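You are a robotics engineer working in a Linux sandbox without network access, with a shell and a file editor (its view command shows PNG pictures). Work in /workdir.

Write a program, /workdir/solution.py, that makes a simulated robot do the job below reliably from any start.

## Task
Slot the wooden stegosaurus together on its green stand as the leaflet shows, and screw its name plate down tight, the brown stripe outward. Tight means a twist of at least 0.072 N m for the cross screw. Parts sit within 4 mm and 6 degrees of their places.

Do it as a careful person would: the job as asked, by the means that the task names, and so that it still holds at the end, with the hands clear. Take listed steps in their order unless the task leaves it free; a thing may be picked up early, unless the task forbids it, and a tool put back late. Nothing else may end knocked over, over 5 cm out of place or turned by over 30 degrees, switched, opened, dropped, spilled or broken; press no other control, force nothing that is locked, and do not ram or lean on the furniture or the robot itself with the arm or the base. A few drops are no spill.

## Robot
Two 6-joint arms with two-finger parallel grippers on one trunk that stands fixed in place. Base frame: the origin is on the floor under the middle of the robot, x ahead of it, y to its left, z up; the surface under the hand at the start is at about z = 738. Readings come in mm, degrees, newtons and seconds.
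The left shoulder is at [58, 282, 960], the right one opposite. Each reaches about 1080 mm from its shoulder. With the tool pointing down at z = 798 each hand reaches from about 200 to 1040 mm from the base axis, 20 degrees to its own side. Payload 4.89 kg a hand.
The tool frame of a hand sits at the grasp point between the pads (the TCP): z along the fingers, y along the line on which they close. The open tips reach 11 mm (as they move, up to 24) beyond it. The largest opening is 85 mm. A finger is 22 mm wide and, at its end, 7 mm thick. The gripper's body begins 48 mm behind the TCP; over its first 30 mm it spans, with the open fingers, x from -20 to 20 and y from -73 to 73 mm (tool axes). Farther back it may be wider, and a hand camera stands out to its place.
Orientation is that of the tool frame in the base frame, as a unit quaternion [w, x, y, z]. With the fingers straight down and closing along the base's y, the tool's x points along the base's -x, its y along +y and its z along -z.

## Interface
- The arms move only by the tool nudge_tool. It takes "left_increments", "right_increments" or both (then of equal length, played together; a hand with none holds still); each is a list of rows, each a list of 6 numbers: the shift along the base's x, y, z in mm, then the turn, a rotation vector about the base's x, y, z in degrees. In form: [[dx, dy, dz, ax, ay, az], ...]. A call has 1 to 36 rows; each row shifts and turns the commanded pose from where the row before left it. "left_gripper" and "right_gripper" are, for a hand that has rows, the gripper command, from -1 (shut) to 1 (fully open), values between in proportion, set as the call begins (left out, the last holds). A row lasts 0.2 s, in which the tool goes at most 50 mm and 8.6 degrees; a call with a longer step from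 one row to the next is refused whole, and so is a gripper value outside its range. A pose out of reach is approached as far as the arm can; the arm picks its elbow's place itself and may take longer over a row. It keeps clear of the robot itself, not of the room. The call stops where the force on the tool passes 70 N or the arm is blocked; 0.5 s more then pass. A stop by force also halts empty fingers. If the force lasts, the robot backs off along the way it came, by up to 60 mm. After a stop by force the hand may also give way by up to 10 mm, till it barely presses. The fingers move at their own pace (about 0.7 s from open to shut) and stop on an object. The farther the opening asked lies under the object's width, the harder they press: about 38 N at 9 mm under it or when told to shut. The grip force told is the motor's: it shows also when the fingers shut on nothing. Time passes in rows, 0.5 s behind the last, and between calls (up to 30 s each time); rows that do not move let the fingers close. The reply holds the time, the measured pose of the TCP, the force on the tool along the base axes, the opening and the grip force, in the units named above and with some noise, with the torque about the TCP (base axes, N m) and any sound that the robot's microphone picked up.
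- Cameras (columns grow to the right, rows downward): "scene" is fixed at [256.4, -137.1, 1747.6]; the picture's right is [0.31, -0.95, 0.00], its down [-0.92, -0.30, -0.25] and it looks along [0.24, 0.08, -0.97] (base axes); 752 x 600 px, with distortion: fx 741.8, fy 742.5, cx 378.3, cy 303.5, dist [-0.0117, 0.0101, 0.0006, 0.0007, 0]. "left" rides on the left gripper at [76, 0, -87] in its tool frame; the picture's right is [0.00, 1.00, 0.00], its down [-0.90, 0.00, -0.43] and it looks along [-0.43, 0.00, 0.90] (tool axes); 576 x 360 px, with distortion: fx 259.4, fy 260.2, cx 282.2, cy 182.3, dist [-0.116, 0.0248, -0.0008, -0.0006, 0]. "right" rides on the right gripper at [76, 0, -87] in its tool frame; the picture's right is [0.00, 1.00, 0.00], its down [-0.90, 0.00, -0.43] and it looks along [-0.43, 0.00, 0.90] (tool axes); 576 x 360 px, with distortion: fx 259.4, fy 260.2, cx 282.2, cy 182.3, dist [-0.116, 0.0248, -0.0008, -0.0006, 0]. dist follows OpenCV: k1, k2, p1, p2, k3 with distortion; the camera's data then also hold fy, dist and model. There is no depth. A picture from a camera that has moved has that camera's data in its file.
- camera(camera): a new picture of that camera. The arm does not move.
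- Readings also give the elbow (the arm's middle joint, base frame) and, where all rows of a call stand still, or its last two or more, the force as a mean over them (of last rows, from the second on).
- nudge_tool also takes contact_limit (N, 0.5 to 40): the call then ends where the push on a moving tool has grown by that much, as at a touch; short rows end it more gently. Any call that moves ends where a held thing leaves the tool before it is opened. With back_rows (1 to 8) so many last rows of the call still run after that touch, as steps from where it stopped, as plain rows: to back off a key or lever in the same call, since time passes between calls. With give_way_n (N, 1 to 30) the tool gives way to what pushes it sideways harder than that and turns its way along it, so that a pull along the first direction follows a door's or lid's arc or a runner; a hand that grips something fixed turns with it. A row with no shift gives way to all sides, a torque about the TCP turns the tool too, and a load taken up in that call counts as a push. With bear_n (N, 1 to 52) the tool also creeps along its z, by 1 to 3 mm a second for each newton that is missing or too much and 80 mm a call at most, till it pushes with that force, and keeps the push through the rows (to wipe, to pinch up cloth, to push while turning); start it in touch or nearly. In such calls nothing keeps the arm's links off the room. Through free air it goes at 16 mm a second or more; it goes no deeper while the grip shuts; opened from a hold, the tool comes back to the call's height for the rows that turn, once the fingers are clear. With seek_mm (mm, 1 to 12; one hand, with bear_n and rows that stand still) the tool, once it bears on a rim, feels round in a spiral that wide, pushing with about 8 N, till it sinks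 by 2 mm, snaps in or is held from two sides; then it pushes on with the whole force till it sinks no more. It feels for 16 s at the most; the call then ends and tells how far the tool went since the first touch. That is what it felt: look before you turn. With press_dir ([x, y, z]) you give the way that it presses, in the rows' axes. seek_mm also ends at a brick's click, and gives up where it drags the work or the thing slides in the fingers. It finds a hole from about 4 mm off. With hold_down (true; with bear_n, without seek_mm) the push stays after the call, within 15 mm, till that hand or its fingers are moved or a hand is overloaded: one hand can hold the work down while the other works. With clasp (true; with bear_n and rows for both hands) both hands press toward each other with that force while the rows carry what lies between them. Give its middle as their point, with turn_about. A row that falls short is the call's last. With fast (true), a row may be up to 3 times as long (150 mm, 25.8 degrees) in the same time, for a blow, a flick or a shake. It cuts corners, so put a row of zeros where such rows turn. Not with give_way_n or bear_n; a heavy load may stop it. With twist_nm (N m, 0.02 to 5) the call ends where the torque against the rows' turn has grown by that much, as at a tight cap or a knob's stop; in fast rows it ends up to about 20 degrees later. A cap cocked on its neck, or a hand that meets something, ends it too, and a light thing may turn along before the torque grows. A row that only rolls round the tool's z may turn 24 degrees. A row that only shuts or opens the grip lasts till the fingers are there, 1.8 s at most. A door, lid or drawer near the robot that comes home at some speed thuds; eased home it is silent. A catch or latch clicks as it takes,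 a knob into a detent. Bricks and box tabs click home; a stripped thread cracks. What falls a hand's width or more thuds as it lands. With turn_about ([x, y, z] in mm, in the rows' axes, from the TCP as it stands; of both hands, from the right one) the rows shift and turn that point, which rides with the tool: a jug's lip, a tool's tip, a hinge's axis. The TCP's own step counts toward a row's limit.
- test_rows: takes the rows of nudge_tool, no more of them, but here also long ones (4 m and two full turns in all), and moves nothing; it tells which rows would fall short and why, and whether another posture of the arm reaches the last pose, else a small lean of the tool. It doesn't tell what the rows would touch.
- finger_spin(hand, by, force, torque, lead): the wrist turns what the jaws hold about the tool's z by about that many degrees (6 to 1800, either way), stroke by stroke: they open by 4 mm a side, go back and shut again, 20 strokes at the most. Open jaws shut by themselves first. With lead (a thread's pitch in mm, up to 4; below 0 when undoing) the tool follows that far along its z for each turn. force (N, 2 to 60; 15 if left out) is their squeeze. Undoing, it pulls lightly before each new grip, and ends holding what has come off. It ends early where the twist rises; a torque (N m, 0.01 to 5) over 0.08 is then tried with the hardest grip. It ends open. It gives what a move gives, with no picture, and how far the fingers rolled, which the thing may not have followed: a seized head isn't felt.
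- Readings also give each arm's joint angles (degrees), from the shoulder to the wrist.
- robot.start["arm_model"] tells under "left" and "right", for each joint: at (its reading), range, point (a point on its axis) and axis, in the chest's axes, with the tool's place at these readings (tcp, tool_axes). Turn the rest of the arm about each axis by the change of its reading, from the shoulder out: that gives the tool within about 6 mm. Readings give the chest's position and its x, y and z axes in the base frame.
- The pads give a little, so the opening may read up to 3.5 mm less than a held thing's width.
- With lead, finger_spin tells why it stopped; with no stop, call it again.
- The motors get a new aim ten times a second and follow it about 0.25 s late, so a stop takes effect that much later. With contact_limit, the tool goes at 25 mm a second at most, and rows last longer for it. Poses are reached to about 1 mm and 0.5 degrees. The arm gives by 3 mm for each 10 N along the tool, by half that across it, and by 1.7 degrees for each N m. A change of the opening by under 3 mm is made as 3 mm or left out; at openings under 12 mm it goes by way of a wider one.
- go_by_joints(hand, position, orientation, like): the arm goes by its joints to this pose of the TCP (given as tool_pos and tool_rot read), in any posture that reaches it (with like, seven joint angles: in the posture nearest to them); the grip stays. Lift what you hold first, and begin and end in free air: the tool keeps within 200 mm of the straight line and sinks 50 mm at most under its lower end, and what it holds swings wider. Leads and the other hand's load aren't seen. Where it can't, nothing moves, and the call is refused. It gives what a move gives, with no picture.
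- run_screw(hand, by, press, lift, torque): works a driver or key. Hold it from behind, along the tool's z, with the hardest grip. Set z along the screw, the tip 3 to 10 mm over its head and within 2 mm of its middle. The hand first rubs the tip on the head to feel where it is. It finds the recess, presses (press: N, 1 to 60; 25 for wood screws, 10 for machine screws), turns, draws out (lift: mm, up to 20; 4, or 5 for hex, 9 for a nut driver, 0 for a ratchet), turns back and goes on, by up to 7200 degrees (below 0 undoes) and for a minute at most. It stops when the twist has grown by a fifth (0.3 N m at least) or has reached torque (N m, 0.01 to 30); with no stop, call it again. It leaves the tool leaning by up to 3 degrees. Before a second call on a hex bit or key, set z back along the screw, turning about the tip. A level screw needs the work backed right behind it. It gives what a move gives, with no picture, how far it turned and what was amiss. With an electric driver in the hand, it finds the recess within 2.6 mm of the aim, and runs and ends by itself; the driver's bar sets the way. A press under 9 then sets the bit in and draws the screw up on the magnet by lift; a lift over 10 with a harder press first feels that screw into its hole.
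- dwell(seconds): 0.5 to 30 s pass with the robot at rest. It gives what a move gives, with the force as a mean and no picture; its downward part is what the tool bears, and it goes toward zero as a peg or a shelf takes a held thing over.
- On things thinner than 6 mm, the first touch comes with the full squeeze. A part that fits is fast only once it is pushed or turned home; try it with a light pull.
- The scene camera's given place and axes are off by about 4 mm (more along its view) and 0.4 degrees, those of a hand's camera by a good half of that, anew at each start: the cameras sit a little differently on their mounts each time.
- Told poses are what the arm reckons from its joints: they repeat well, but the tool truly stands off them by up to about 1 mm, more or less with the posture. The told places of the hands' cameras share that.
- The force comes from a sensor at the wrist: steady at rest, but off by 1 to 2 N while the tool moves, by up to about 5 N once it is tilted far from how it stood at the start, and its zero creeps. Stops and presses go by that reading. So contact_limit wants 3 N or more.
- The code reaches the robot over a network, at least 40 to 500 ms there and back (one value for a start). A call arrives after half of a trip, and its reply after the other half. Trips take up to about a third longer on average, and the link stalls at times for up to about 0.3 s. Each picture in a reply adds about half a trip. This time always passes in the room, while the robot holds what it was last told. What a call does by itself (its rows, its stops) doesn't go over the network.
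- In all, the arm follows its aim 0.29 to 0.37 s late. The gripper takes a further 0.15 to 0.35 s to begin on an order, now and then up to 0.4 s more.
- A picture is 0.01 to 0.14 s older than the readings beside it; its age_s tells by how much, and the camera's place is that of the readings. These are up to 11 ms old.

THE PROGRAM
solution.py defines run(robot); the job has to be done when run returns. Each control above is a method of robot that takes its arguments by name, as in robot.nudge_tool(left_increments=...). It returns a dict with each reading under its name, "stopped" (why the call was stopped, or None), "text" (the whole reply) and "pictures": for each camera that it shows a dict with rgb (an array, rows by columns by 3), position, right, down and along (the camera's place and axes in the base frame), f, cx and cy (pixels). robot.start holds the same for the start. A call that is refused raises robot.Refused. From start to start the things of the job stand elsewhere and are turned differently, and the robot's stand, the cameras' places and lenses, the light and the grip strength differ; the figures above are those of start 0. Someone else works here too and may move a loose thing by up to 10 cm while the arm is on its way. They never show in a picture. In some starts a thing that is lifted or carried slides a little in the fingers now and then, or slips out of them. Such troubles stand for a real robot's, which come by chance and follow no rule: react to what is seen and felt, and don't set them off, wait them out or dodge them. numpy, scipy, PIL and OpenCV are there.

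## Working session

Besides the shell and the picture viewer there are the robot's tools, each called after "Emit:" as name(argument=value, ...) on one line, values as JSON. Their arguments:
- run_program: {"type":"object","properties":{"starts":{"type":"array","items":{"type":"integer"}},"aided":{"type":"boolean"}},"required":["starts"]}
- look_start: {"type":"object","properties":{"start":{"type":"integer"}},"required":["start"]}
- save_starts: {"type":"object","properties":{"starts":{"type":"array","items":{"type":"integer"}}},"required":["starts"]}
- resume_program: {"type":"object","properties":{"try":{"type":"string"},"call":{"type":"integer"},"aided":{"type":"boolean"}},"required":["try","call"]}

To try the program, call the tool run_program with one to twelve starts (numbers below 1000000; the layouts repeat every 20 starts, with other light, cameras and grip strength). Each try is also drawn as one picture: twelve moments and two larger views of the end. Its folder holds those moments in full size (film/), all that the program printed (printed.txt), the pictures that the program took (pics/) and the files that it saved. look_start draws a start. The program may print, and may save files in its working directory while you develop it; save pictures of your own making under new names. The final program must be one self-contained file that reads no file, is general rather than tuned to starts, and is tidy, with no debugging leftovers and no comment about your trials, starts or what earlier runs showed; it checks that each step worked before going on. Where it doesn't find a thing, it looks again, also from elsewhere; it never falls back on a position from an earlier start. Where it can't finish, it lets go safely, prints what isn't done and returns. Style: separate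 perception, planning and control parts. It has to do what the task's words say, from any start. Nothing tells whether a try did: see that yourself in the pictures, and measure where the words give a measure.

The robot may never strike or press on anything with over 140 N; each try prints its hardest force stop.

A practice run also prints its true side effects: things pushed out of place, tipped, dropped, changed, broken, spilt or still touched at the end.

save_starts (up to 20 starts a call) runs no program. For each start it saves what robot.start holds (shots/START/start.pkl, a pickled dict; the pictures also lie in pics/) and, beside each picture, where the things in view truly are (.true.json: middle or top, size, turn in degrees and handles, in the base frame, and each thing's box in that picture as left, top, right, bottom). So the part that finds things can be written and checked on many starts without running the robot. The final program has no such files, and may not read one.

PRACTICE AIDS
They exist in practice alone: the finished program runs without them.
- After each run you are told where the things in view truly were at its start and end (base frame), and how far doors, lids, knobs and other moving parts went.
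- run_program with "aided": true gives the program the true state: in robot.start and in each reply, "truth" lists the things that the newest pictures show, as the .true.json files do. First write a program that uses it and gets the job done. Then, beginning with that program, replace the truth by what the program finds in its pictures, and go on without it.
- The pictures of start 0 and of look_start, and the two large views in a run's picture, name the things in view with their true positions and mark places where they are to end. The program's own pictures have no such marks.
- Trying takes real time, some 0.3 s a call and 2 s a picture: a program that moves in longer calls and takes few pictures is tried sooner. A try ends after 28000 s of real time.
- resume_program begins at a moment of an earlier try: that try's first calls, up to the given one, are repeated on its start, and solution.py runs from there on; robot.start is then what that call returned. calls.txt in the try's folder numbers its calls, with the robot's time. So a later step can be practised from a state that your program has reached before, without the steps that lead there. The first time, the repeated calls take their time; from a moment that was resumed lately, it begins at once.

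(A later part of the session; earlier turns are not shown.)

```bash
cd /workdir/w; ls; wc -l src/*
```

```text
a.png
a.txt
all.txt
b.png
b.txt
base.py
build.sh
c14.pkl
c6.pkl
dev.py
e1.py
ed.py
exp_base.py
lib.py
m14.pkl
mk.sh
o.sh
o1.txt
o2.txt
opt.py
sc0.png
sc1.png
sc2.png
sc3.png
sc4.png
screws.pkl
src
src_032
t1.py
t10.py
t11.py
t12.py
t13.py
t14.py
t15.py
t16.py
t17.py
t18.py
t19.py
t2.py
t20.py
t21.py
t22.py
t23.py
t24.py
t3.py
t30.py
t31.py
t32.py
t4.py
t5.out
t5.py
t6.py
t7.py
t8.py
t8a.txt
t8b.txt
t9.py
tr.py
u.py
v.py
x1.py
x_arm.py
x_build.py
x_ins.py
x_probe.py
x_screws.py
x_survey.py
z.py
    15 src/00_head.py
    95 src/10_geom.py
   372 src/20_shapes.py
   274 src/30_vision.py
   408 src/35_search.py
    65 src/45_chain.py
   202 src/46_room.py
   329 src/47_plan.py
   185 src/50_control.py
   176 src/55_lookout.py
   148 src/60_job.py
   316 src/65_fitting.py
   110 src/70_run.py
  2695 total
```

```bash
cd /workdir/w; cat src/50_control.py
```

```text
# ======================================================================================
# Control: moving the arms
# ======================================================================================

class Trouble(Exception):
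    """A step didn't work out."""


class Missing(Trouble):
    """A thing isn't where it was taken to be."""

    def __init__(self, body):
        super().__init__(f"the {body.name} isn't where it was")
        body.lost = True


class Arm(Hand):
    """A hand that can be moved. Its aim is the commanded pose, which the measured one scatters about."""

    def __init__(self, side, robot):
        super().__init__(side, robot.start)
        self.robot, self.aim = robot, self.pose

    def call(self, control, **arguments):
        try:
            reply = getattr(self.robot, control)(**arguments)
        except self.robot.Refused as refusal:
            raise Trouble(f"{control} was refused: {refusal}") from refusal
        self.read(reply)
        self.aim, load = self.pose, self.load
        if load and (self.width < 1.5 or "left the tool" in (reply["stopped"] or "")):
            self.load = self.hold = self.bound = None
            raise Missing(load)
        return reply

    def play(self, rows, opening=None, **options):
        """Plays rows of increments, and tells why they were stopped, or None."""
        if opening is not None:
            options[f"{self.side}_gripper"] = float(np.clip(2 * opening / FULL_OPENING - 1, -1, 1))
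        rows = np.array(rows, float).tolist()
        for first in range(0, len(rows), 36):
            stopped = self.call("nudge_tool", **{f"{self.side}_increments": rows[first:first + 36]}, **options)["stopped"]
            if stopped:
                return stopped
        return None

    def follow(self, corners, step=42.0, **options):
        """Goes through these poses on straight lines, and tells why it was stopped, or None."""
        poses = [self.aim]
        for corner in corners:
            if len(poses) == 1 or max(gap(poses[-1], corner)) > 0.01:
                poses += self.chain.way(poses[-1], corner, step, 8.0)
        rows = [np.r_[b[:3, 3] - a[:3, 3], rotation_between(a, b)] for a, b in zip(poses, poses[1:])]
        stopped = self.play(rows + [np.zeros(6)] * (len(rows) > 1), **options)
        reached = min(poses, key=lambda pose: sum(gap(pose, self.pose))) if stopped else poses[-1]
        if is_near(reached, self.pose, 1.5, 0.8):
            self.aim = blend(reached, self.pose, 0.25)
        elif not stopped and norm(self.force) > 4:
            self.aim = reached
        return stopped

    def move(self, *corners, **options):
        """Goes through free air."""
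        stopped = self.follow(corners, **options)
        if stopped or not is_near(self.pose, corners[-1], 8, 4):
            raise Trouble(f"the {self.side} arm didn't get there ({stopped or 'it fell short'})")

    def lift(self, height=Carry.LIFT):
        self.move(raised(self.pose, height), step=10.0)

    def weigh(self):
        aim = self.aim
        self.call("dwell", seconds=0.8)
        self.aim = aim
        return -self.force[2]

    def set_fingers(self, opening):
        if abs(opening - self.width) > 1.5:
            aim = self.aim
            if not self.play([np.zeros(6)], opening):
                self.aim = aim

    def feel(self, goal, step=5.0, limit=4.0):
        """Goes gently toward the goal, and tells whether a touch ended that."""
        return bool(self.follow([goal], step, contact_limit=limit))

    def settle(self, goal, way=-UP):
        """Gets in line with the goal and comes to it along this way; tells whether a touch ended that."""
        left = (goal[:3, 3] - self.pose[:3, 3]) @ way
        return self.feel(shift(*(-0.7 * left * way)) @ goal) or self.feel(goal, 3.0)

    def grasp(self, part, grip):
        """Shuts the fingers, which square the part between them, and tells whether they hold it."""
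        self.set_fingers(0)
        note("grasp", part.name, self.width, grip.width, self.force) #DEV
        if not grip.holds_at(self.width):
            return False
        miss = inverse(part.pose @ grip.tool) @ self.pose
        self.hold = inverse(grip.tool @ shift(miss[0, 3], 0, miss[2, 3]) @ turn(y=rotation_between(np.eye(4), miss)[1]))
        self.load, self.gripped, part.pose, part.base = part, self.hold, self.pose @ self.hold, None
        return True

    def let_go(self):
        self.load = self.hold = self.bound = None
        self.set_fingers(self.width + 13)


class Rig:
    """Both arms in their world."""

    def __init__(self, robot):
        self.robot = robot
        self.arms = [Arm("left", robot), Arm("right", robot)]
        self.world = World(self.arms)

    def picture(self, arm):
        data = self.robot.camera(camera=arm.side)["pictures"][arm.side]
        return Picture(data, arm.correction, arm.screens(self.world.other(arm)))

    def free_arms(self):
        return [arm for arm in self.arms if not arm.load]

    def make_room(self, arm, place):
        """Parks the other arm if it is near a place where this one has to work."""
        other = self.world.other(arm)
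        if other.outward * (other.pose[1, 3] - place[1]) < 330:
            self.park(other)

    def park(self, arm):
        """Takes the arm out of the other one's way."""
        goal = self.world.parking(arm)
        if gap(arm.pose, goal)[0] > 20:
            route = Room(self.world, arm).route(goal)
            if not route:
                raise Trouble(f"the {arm.side} arm has no way out")
            arm.move(*route)

    def travel(self, arm, goal, **options):
        """Takes the arm to a pose by a free way; the other arm makes room if it has to."""
        route = Room(self.world, arm).route(goal)
        if not route:
            self.park(self.world.other(arm))
            route = Room(self.world, arm).route(goal)
        if not route:
            raise Trouble(f"the {arm.side} arm has no free way")
        arm.move(*route, **options)

    def look(self, arm, points, stations, **options):
        """A list with a picture of the points from one of the stations; empty where none can be had."""
        goal = Room(self.world, arm).viewpoint(np.atleast_2d(points), stations, **options)
        if goal is None:
            return []
        with contextlib.suppress(Trouble):
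            self.travel(arm, goal)
        return [self.picture(arm)] if is_near(arm.pose, goal, 60, 15) else []

    def bear_on(self, arm, part, force):
        """Sets the shut fingers on top of a part, where they go on pushing; tells whether they got there."""
        arm.set_fingers(0)
        pose = pressing_pose(Room(self.world, arm), part)
        if pose is None:
            return False
        self.travel(arm, pose)
        if arm.feel(raised(pose, -32), 1.2, 4.0):
            arm.play([np.zeros(6)] * 6, bear_n=force, press_dir=[0, 0, -1], hold_down=True)
        note("bear", part.name, arm.side, pose, arm.pose[:3, 3] - pose[:3, 3], arm.force) #DEV
        return True

    def counterweigh(self, arm, part):
        """Has the arm hold the backbone down against a push on the part, and tells whether it does."""
        return not arm.load and any(self.bear_on(arm, self.world.bodies[name], 12.0) for name in COUNTERWEIGHTS.get(part.name, ()))

    def back_off(self):
        """After a mishap, takes the hands up from what they are at."""
        for arm in self.arms:
            arm.bound = None
            with contextlib.suppress(Trouble):
                if not arm.load and 1.5 < arm.width < FULL_OPENING - 13:
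                    arm.let_go()
                room = Room(self.world, arm)
                if room.clearance(arm.pose) < Room.MARGIN:
                    ways = [raised(arm.pose, 30), arm.pose @ shift(z=-30), raised(arm.pose, 15)]
                    arm.feel(next((pose for pose in ways if room.clearance(pose) > -3), ways[0]), 4.0, 15.0)
```

```bash
cd /workdir/w; cat src/65_fitting.py
```

```text
class Fitting:
    """Brings what an arm holds to one of its seat's goals, while the other hand's camera looks on from the side."""

    TAPS = [0.8 * np.sqrt(i) * heading(137.5 * i) for i in range(9)]
    TAP_FORCE = 5.0

    def __init__(self, rig, arm, seat, goal):
        self.rig, self.world, self.arm, self.seat, self.part = rig, rig.world, arm, seat, arm.load
        self.base, self.helper = self.world.bodies[seat.base], self.world.other(arm)
        self.place = inverse(self.base.pose) @ goal
        self.mates = [self.world.bodies[name] for name in seat.mates]
        self.attempt, self.weight, self.watched, self.held_down = 0, 0.0, False, False

    def goal(self, height=0.0):
        return self.base.pose @ self.place @ shift(z=height)

    def tool(self, height, offset=np.eye(4)):
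        return self.goal(height) @ offset @ inverse(self.arm.hold)

    def miss(self, point=(0, 0, 0)):
        """How far a point of the part is from where it belongs, in the part's axes."""
        return apply(inverse(self.goal()) @ self.part.pose, point) - point

    @property
    def levers(self):
        """Whether a push may lever the backbone off the legs."""
        return self.part.name in COUNTERWEIGHTS and not self.held_down

    def state(self, what): note("  ", what, inverse(self.goal()) @ self.part.pose, self.arm.force) #DEV
    def do(self):
        self.approach()
        for self.attempt in range(3):
            self.hover(self.seat.depth + 5)
            self.hold_down()
            if self.enter() and self.press():
                self.release()
                return
            self.draw_out(self.seat.depth + 5)
            self.let_up()
        raise Trouble(f"the {self.part.name} didn't go in")

    def approach(self):
        _TAG[0] = "put " + self.part.name #DEV
        self.rig.travel(self.arm, self.tool(self.seat.rise))
        self.arm.bound = self.tool(0)
        self.sight(self.watch())

    def watch(self):
        """Posts the other hand where it sees the part and its joint; gives its picture, if any, in a list."""
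        cloud = self.part.shape.cloud
        joint = cloud[np.abs(cloud[:, 2] - self.seat.joint) < 14]
        points = apply(self.goal(self.seat.depth + 6), np.vstack([p[::max(1, len(p) // 25)] for p in (cloud, joint)]))
        closing, distance = bearing(self.arm.pose[:3, 1]), max(160.0, 0.85 * norm(np.ptp(points, axis=0)))
        stations = [(closing + side + swing, elevation, distance * scale)
                    for swings, scale in (((0, 20, -20), 1), ((0, 20, -20), 1.35), ((40, -40, 60, -60), 1.2))
                    for elevation in (28, 42) for swing in swings for side in (0, 180)]
        self.helper.set_fingers(FULL_OPENING)
        watching = self.rig.look(self.helper, points, stations, subject=self.part)
        self.watched = bool(watching)
        return watching

    def pictures(self, watching=None):
        return [self.rig.picture(self.arm)], watching or ([self.rig.picture(self.helper)] if self.watched else [])

    def sight(self, watching=None):
        own, watching = self.pictures(watching)
        sight_in(self.arm, own, watching, self.base.root, self.mates, self.world)
        if evidence(self.base.root, own + watching, self.world.besides()) < LIKELY:
            raise Missing(self.base.root)

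    def hover(self, height):
        self.arm.feel(self.tool(height), 2.0)
        self.sight()
        self.weight = self.arm.weigh()

    def hold_down(self):
        if self.part.name in COUNTERWEIGHTS:
            before = self.rig.picture(self.arm)
            if self.rig.counterweigh(self.helper, self.part):
                self.held_down, self.watched = True, False
                follow_sway(self.base, before, self.rig.picture(self.arm), self.world)

    def let_up(self):
        if self.held_down:
            self.held_down = False
            self.helper.lift()
            self.watch()

    def draw_out(self, height):
        """Lifts the part. Where a tight fit takes the work along, the other hand has to hold that down."""
        engaged, free = self.arm.aim, raised(self.arm.aim, max(0.0, height - self.miss()[2]))
        self.arm.follow([free], 2.0)
        if not self.held_down and self.arm.weigh() > self.weight + 0.9:
            note("hangs", self.weight, self.arm.force) #DEV
            self.arm.feel(engaged, 2.0, 6.0)
            self.held_down = self.rig.bear_on(self.helper, self.base.root, 15.0)
            self.arm.follow([free], 2.0)
            self.let_up()
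            self.sight()

    def taps(self):
        return self.TAPS

    def enter(self):
        """Taps on the seat, at the aim and then round it, and tells whether the part has sunk in."""
        for aside in self.taps():
            if self.miss()[2] < self.seat.depth + 2:
                self.draw_out(self.seat.depth + 3)
            lowest, force = (self.seat.bite - 4.5, 5.0) if self.levers else (self.seat.bite - 8, self.TAP_FORCE)
            self.arm.follow([self.tool(z, shift(*aside)) for z in (self.seat.depth + 3, lowest)], 0.9, contact_limit=force)
            if self.levers:
                self.sight()
            self.state("tap") #DEV
            if self.miss()[2] < self.seat.bite - 2.2:
                return True
            if self.levers and SEATS["backbone"].height(self.world, self.base) > 3:
                self.draw_out(self.seat.depth + 8)
                raise Trouble("the backbone has come up")
        return False

    def press(self):
        """Pushes the part home, rocking it if it binds, and tells whether it went."""
        force = 5.0 if self.levers else 9.0
        for rock in (0, 1.2, -1.2):
            pose = self.part.pose @ about((0, 0, self.seat.joint), turn(rock, rock))
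            self.arm.feel(raised(pose, -self.miss()[2] - 0.4 * force) @ inverse(self.arm.hold), 0.8, force)
            self.state("pressed") #DEV
            if self.miss()[2] < 2:
                break
        return self.miss()[2] < self.seat.bite - 4

    def release(self):
        self.arm.let_go()
        self.part.base = self.base
        self.arm.lift()
        self.let_up()
        self.check()

    def check(self):
        own, watching = self.pictures()
        fit_root(self.base.root, own, watching, self.world)
        for part in self.mates + [self.part]:
            fit_play(part, own + watching, self.world)
        note("seated", *[x for b in [self.part] + self.mates for x in (b.name, evidence(b, own + watching, self.world.besides()), inverse(SEATS[b.name].nearest(self.world, b)) @ b.pose)]); note_truth(self.part.name, *[b.name for b in self.mates]) #DEV
        if evidence(self.part, own + watching, self.world.besides()) < LIKELY:
            raise Missing(self.part)


class RibFitting(Fitting):
    """The notches in the back are flared on their uphill side."""

    TAPS = np.array([(0, 0), (1.1, 0), (-1.1, 0), (0, 1.6), (0, -1.6), (2.2, 0), (-2.2, 0), (0, 3.2), (0, -3.2)])
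    TAP_FORCE = 8.0

    def taps(self):
        before, behind = np.interp(self.place[0, 3] + np.array([-0.6, 0.6]), list(BACK_LINE), list(BACK_LINE.values()))
        return self.TAPS[:3 + 3 * self.attempt] + (behind - before, 0)


class LegFitting(Fitting):
    """The feet have no lead-in: leaning, they find the slot with one edge, which is then pushed to its wall and righted."""

    TAPS = [0.42 * np.sqrt(i) * heading(137.5 * i) for i in range(12)]

    def leaning(self, side, angle, across=0.0, along=0.0, height=0.0):
        lean = about((side * BOARD / 2, 0, 0), turn(y=side * angle))
        return self.tool(self.seat.depth + height, shift(side * across, along) @ lean)

    def choose_lean(self):
        for angle, alone in itertools.product((25, 18, 12), (False, True)):
            room = Room(self.world, self.arm, alone=alone)
            for side in (1, -1):
                if all(room.clearance(self.leaning(side, angle, height=z), loaded=False) > Room.MARGIN for z in (-3, 8)):
                    if alone:
                        self.rig.park(self.helper)
                        self.watched = False
                    return side, angle
        return None

    def enter(self):
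        choice = self.choose_lean()
        if not choice:
            return super().enter()
        side, angle = choice
        self.arm.move(self.leaning(side, angle, -1.7, 0, 7))
        for along in (0, 0.7, -0.7, 0, 1.4, -1.4):
            self.arm.feel(self.leaning(side, angle, -1.7, along, 2), 2.0)
            self.arm.feel(self.leaning(side, angle, -1.7, along, -4), 0.6, 3.0)
            _, along, height = self.miss((side * BOARD / 2, 0, 0)) - self.seat.depth * UP
            note("   tap", angle, along, height) #DEV
            if height < -0.036 * angle:
                break
        way = [(1, -0.7), (1, 0.3)] + [(1 - share, 1.3 + 1.2 * share) for share in np.linspace(0, 1, 11)]
        self.arm.follow([self.leaning(side, share * angle, across, along, height - 0.3) for share, across in way])
        self.arm.feel(raised(self.arm.aim, -7), 0.8, 9.0)
        self.state("rolled") #DEV
        return self.miss()[2] < self.seat.depth - 3


class BackboneFitting(Fitting):
    """The legs rock in their slots, so the backbone is drawn along their tops, beside their notches, till they are in its own."""

    def offset(self, height, along, across=3.0, pitch=-0.8):
        return self.tool(self.seat.depth + height, shift(along, across) @ about((0, 0, self.seat.joint), turn(y=pitch)))

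    def enter(self):
        start = -4.5 - self.attempt
        self.arm.feel(self.offset(5, start), 2.0)
        self.arm.feel(self.offset(-4, start), 0.6, 3.0)
        self.state("touch") #DEV
        touch = self.miss()[2] - self.seat.depth
        way = [self.offset(touch - 0.8, start), self.offset(-0.7, -1), self.offset(-1, 3), self.offset(-2, 6)]
        self.arm.follow(way + [self.offset(-6, 4, 2.5, 0)], 0.7, contact_limit=14.0)
        self.state("swept") #DEV
        if self.miss()[2] > self.seat.depth - 3.5:
            return False
        self.sight()
        across = (0, 0.8, -0.8)[self.attempt]
        self.arm.follow([self.offset(-11.5, 0, across + 0.3, 0), self.offset(-19, 0, across, 0)], 0.7, contact_limit=10.0)
        self.sight()
        self.state("bridge") #DEV
        return self.seat.height(self.world, self.part) < self.seat.bite - 2.2


class PlateFitting(Fitting):
    """The plate is only laid down."""

    def watch(self):
        return []

    def enter(self):
        self.arm.feel(self.tool(2), 2.0)
        self.arm.feel(self.tool(-3), 0.6, 3.0)
        self.state("laid") #DEV
        return self.miss()[2] < 3

    def press(self):
        return True


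class ScrewFitting(Fitting):
    """The screw drops as far as its thread, which the fingers then start."""

    TAPS = [0.85 * np.sqrt(i) * heading(137.5 * i) for i in range(14)]

    def watch(self):
        return []

    def sight(self, watching=None):
        """The shiny screw shows poorly, so the first taps go by how it was gripped."""
        super().sight()
        if not self.attempt:
            self.arm.hold = self.arm.gripped

    def enter(self):
        on_plate = apply(inverse(self.place), self.place[:3, 3] * (0.8, 1, 1))
        self.arm.feel(self.tool(self.seat.depth + 6, shift(*on_plate)), 2.0)
        self.arm.feel(self.tool(0, shift(*on_plate)), 0.6, 3.0)
        self.state("gauge") #DEV
        self.arm.hold = self.arm.hold @ shift(z=self.seat.depth - self.miss()[2])
        self.arm.gripped = self.arm.hold
        return self.sink_below(self.seat.depth, np.zeros(3)) and self.sink_below(self.seat.depth - PLATE_HEIGHT, self.miss())

    def sink_below(self, level, middle):
        """Taps round a middle till the tip has passed a level: that of the plate's top, or that of the stand's."""
        for aside in self.TAPS:
            if self.miss()[2] > level - 1.5:
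                offset = shift(*(middle + aside)[:2])
                self.arm.follow([raised(self.arm.aim, 1.2), self.tool(level + 1.5, offset)], 3.0)
                self.arm.feel(self.tool(-3, offset), 0.5, 3.0)
                self.state("tap") #DEV
        return self.miss()[2] <= level - 1.5

    def press(self):
        head = apply(self.part.pose, (SCREW_LENGTH - 3.5) * UP)
        upright = frame(head + finger_reach(SCREW_HEAD) * UP, -UP, self.arm.pose[:3, 1])
        self.arm.let_go()
        if self.arm.chain.solve(upright) is not None and not self.arm.feel(upright, 2.0):
            self.arm.call("finger_spin", hand=self.arm.side, by=900, force=15, lead=THREAD_PITCH, torque=0.03)
        return True


class Tightening(Fitting):
    """Works the screwdriver that an arm holds till a screw is tight."""

    TORQUE, RECESS_DEPTH, BACKLASH = 0.14, 4.0, 3.0

    @staticmethod
    def seat_on(screw):
        return Seat("stand", raised(SEATS[screw.name].pose, SCREW_LENGTH - THREAD_DEPTH), 0, 25, (), turns=ANY_WAY)

    def do(self):
        self.approach()
        for _ in range(8):
            self.hover(THREAD_DEPTH + 3)
            self.rig.park(self.helper)
            self.watched = False
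            self.arm.feel(self.tool(THREAD_DEPTH + 3), 2.0)
            reply = self.arm.call("run_screw", hand=self.arm.side, by=2400, press=10, lift=4, torque=self.TORQUE)
            self.state("driven") #DEV
            twisted = "twist" in (reply["stopped"] or "")
            tight = twisted and self.miss()[2] < 2 - self.RECESS_DEPTH
            if twisted:
                self.arm.follow([self.part.pose @ turn(z=self.BACKLASH) @ inverse(self.arm.hold)])
            self.draw_out(THREAD_DEPTH + 5)
            note_truth("cross", "plate") #DEV
            if tight:
                self.arm.bound = None
                return
        raise Trouble("a screw didn't get tight")


FITTINGS = {"name plate": PlateFitting, "screw 1": ScrewFitting, "screw 2": ScrewFitting, "screwdriver": Fitting,
            "short legs": LegFitting, "tall legs": LegFitting, "backbone": BackboneFitting, "head": Fitting}
```

```bash
cd /workdir/w; cat src/60_job.py src/70_run.py
```

```text
# ======================================================================================
# Control: handling the parts
# ======================================================================================

class Handler:
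    """Takes things, passes them from hand to hand and sets them down."""

    def __init__(self, rig, lookout):
        self.rig, self.world, self.lookout = rig, rig.world, lookout
        self.towed = set()

    def fetch(self, part, goals, rise):
        """Gets the part into a hand that can take it to one of the goals, and gives that last stage."""
        plan = Carry(self.world, part, goals, rise).plan()
        if not plan:
            self.bring_nearer(part, goals, rise)
            plan = Carry(self.world, part, goals, rise).plan()
        if not plan:
            raise Trouble(f"no hand can take the {part.name} there")
        note("plan", part.name, *[x for s in plan for x in (s.hand.side, s.grip.tool, s.grip.cost)]) #DEV
        self.take(plan[0].hand, part, plan[0].grip)
        if len(plan) > 1:
            self.hand_over(*plan)
        return plan[-1]

    def bring_nearer(self, part, goals, rise):
        if any(arm.load is part for arm in self.rig.arms):
            self.unload()
            raise Missing(part)
        stage = stopover(self.world, part, goals, rise)
        if stage:
            note("stopover", stage.hand.side, stage.grip.tool, stage.pose) #DEV
            self.take(stage.hand, part, stage.grip)
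            self.set_down(stage.hand, stage.pose)
            self.lookout.locate(part.name)
        elif part.root.name == "backbone rest" and part.root not in self.towed:
            self.tow(part.root)

    def tow(self, holder):
        stage = towing(self.world, holder)
        if stage:
            self.seize(stage.hand, holder, stage.grip, 10)
            self.towed.add(holder)
            stage.hand.load = None
            start = stage.hand.pose
            stage.hand.feel(shift(*stage.pose[:3, 3] - holder.pose[:3, 3]) @ start, 3.0, 8.0)
            self.world.move(holder, stage.hand.pose @ inverse(start) @ holder.pose)
            stage.hand.let_go()
            stage.hand.move(raised(stage.hand.pose @ shift(z=-15), 15))

    def seize(self, arm, part, grip, hover=Carry.LIFT):
        _TAG[0] = "take " + part.name #DEV
        self.rig.make_room(arm, part.middle)
        arm.set_fingers(grip.opening)
        self.rig.travel(arm, raised(part.pose @ grip.tool, hover))
        before = part.pose #DEV
        score = refit(part, [self.rig.picture(arm)], self.world)
        note("hover", part.name, score, part.pose, inverse(before) @ part.pose); note_truth(part.name) #DEV
        if score < LIKELY or not self.close_in(arm, part, grip, -UP):
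            raise Missing(part)

    @staticmethod
    def close_in(arm, part, grip, way):
        """Brings the open fingers round the part along this way, shuts them and tells whether they hold it."""
        def past(distance):
            return shift(*distance * way) @ part.pose @ grip.tool

        if arm.settle(past(-2.5 * grip.low), way):
            return False
        if grip.low:
            advance = finger_reach(grip.width) - finger_reach(grip.opening)
            if arm.feel(past(advance + 4), 1.0, 3.0):
                note("low", (arm.pose - past(advance + 0.8))[:3, 3] @ way) #DEV
                part.pose = shift(*way * ((arm.pose - past(advance + 0.8))[:3, 3] @ way)) @ part.pose
            arm.follow([past(0)])
        return arm.grasp(part, grip)

    def take(self, arm, part, grip):
        if arm.load is not part:
            self.seize(arm, part, grip)
            arm.move(raised(arm.pose, 16), step=4.0)
            arm.lift(Carry.LIFT - 16)

    def hand_over(self, first, second):
        giver, taker, part = first.hand, second.hand, first.hand.load
        _TAG[0] = "pass " + part.name #DEV
        self.rig.travel(giver, first.pose @ inverse(giver.hold))
        taker.set_fingers(second.grip.opening)
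        self.rig.travel(taker, part.pose @ second.grip.tool @ shift(z=-Carry.STAND_OFF))
        sight_offer(giver, self.rig.picture(giver), self.rig.picture(taker), self.world)
        if not self.close_in(taker, part, second.grip, taker.pose[:3, 2]):
            taker.set_fingers(second.grip.opening)
            taker.move(taker.pose @ shift(z=-Carry.STAND_OFF), step=10.0)
            raise Trouble(f"the {part.name} didn't pass to the {taker.side} hand")
        giver.let_go()
        giver.move(giver.pose @ shift(z=-Carry.STAND_OFF), step=10.0)
        self.rig.park(giver)

    def set_down(self, arm, pose):
        """Lowers the load till it touches the table at about this pose."""
        tool = pose @ inverse(arm.hold)
        self.rig.travel(arm, raised(tool, Carry.LIFT))
        if not arm.feel(raised(tool, 4)):
            arm.feel(raised(tool, -15), 1.0, 3.0)
        arm.load.lost = True
        arm.let_go()
        arm.lift()

    def unload(self):
        """Lays what the hands hold on the bare table."""
        for arm in self.rig.arms:
            for spot in free_spots(self.world, arm.load, 25) if arm.load else ():
                part, room = arm.load, Room(self.world, arm, alone=True)
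                poses = [pointing_down(spot, yaw) @ arm.hold for yaw in range(-150, 151, 30)]
                poses = [raised(pose, spot[2] - apply(pose, part.shape.cloud)[:, 2].min()) for pose in poses]
                free = [pose for pose in poses if room.clearance(raised(pose, 10) @ inverse(arm.hold)) > 7]
                if free:
                    self.set_down(arm, free[0])
                    break

    def straighten(self, rib):
        """Takes a rib that sits askew by its top and sets it right, and the backbone along with it."""
        base, goal = rib.base, rightful_pose(self.world, rib.name)
        for stage in Carry(self.world, rib, [goal], Carry.LIFT).direct() or ():
            self.seize(stage.hand, rib, stage.grip)
            rib.base = base
            stage.hand.feel(raised(rightful_pose(self.world, rib.name), -0.5) @ inverse(stage.hand.hold), 0.5, 8.0)
            stage.hand.let_go()
            stage.hand.lift()

    def press_home(self, part):
        """Pushes on a part that stands too high in its seat."""
        _TAG[0] = "press " + part.name #DEV
        middle = part.root.pose[1, 3] * (part.name in COUNTERWEIGHTS)
        for arm in sorted(self.rig.free_arms(), key=lambda arm: -arm.outward * (part.pose[1, 3] - middle)):
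            self.rig.make_room(arm, part.middle)
            helper = self.world.other(arm)
            if part.name in COUNTERWEIGHTS:
                self.rig.park(arm)
            held_down = self.rig.counterweigh(helper, part)
            force = (13.0 if held_down else 5.0) if part.name in COUNTERWEIGHTS else 16.0
            pressed = self.rig.bear_on(arm, part, force)
            for busy in [arm] * pressed + [helper] * held_down:
                busy.lift()
            if pressed:
                return


# ======================================================================================
# The job
# ======================================================================================

class Job:
    """Works through the leaflet's steps, and through each one again until it has worked."""

    SCREWS = ("screw 1", "screw 2")
    RIBS = ("red rib", "orange rib", "yellow rib", "blue rib")
    WOODWORK = ("short legs", "tall legs", "backbone", *RIBS, "tail spikes", "head")
    ATTEMPTS = 7
    ATTEMPTS = 4 #DEV

    def __init__(self, robot):
        self.rig = Rig(robot)
        self.world, self.lookout = self.rig.world, Lookout(self.rig)
        self.handler = Handler(self.rig, self.lookout)
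        self.steps = [("find", "kit"), ("fit", "name plate"), *itertools.product(("fit", "tighten"), self.SCREWS),
                      ("put back", "screwdriver"), *itertools.product(("fit", "check"), self.WOODWORK),
                      *[("straighten", rib) for rib in self.RIBS]]
        self.actions = {"find": lambda _: self.lookout.survey(), "fit": self.fit, "put back": self.fit,
                        "tighten": self.tighten, "check": self.check, "straighten": self.straighten}
        self.inspected, self.jammed = False, None

    def do(self):
        while self.steps and self.persist(*self.steps[0]):
            self.steps.pop(0)
        for action in (self.handler.unload, *[functools.partial(self.rig.park, arm) for arm in self.rig.arms * 2]):
            with contextlib.suppress(Trouble):
                action()
        self.steps = self.steps[:1] #DEV
        print("Not done: " + ", ".join(map(" ".join, self.steps)) if self.steps else "All done.")

    def persist(self, verb, name):
        for _ in range(self.ATTEMPTS):
            try:
                note("STEP", verb, name) #DEV
                self.actions[verb](name)
                return True
            except Trouble as trouble:
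                note("TROUBLE", trouble) #DEV
                reason = trouble
                self.rig.back_off()
        print(f"Couldn't {verb} the {name}: {reason}.")
        return False

    def fit(self, name):
        seat = SEATS[name]
        self.lookout.locate(self.lookout.locate(seat.base).root.name)
        for mate in seat.mates:
            self.fit(mate)
        part = self.lookout.locate(name)
        if part.base is not self.world.bodies[seat.base] or not self.is_in_line(part) or part is self.jammed:
            self.inspected, self.jammed = False, None
            if any(arm.load not in (None, part) for arm in self.rig.arms):
                self.handler.unload()
            stage = self.handler.fetch(part, seat.goals(self.world), seat.rise)
            FITTINGS.get(name, RibFitting)(self.rig, stage.hand, seat, stage.pose).do()
        if name in self.WOODWORK and seat.height(self.world, part) > 2:
            self.press_home(part)
        if not self.is_in_line(part):
            raise Trouble(f"the {name} doesn't sit right")

    def press_home(self, part):
        """A part that doesn't yield to a push is jammed, and has to be fitted anew unless another one rests on it."""
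        seat = SEATS[part.name]
        self.inspected = False
        self.handler.press_home(part)
        self.lookout.inspect([*map(self.world.bodies.get, seat.mates), part])
        if part.lost or seat.height(self.world, part) > 3:
            if not any(part.name in SEATS[other.name].mates for other in self.world.group(part.root)[1:]):
                self.jammed = None if part.lost else part
            raise Trouble(f"the {part.name} isn't home")

    def is_in_line(self, part):
        seat = SEATS[part.name]
        if part.name != "name plate" or any(body.name in self.SCREWS for body in self.world.group(part.root)):
            return seat.has_entered(self.world, part)
        holes = np.array([(-HOLE_X, 0, 0), (HOLE_X, 0, 0)])
        return norm(apply(part.pose, holes) - apply(seat.nearest(self.world, part), holes)).max() < 1.2

    def tighten(self, name):
        self.lookout.locate("stand")
        seat = Tightening.seat_on(self.world.bodies[name])
        stage = self.handler.fetch(self.lookout.locate("screwdriver"), seat.goals(self.world), seat.rise)
        Tightening(self.rig, stage.hand, seat, stage.pose).do()

    def inspect(self):
        if not self.inspected:
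            self.lookout.inspect([self.world.bodies[part] for part in self.WOODWORK if self.world.bodies[part].root.name == "stand"])
            self.inspected = True

    def check(self, name):
        self.inspect()
        self.fit(name)

    def straighten(self, name):
        self.check(name)
        rib = self.world.bodies[name]
        points = np.array([(0, 0, 0), rib.shape.middle])
        if norm(apply(rib.pose, points) - apply(rightful_pose(self.world, name), points)).max() > 2:
            self.inspected = False
            self.handler.straighten(rib)
            self.check(name)


def run(robot):
    Job(robot).do()
```

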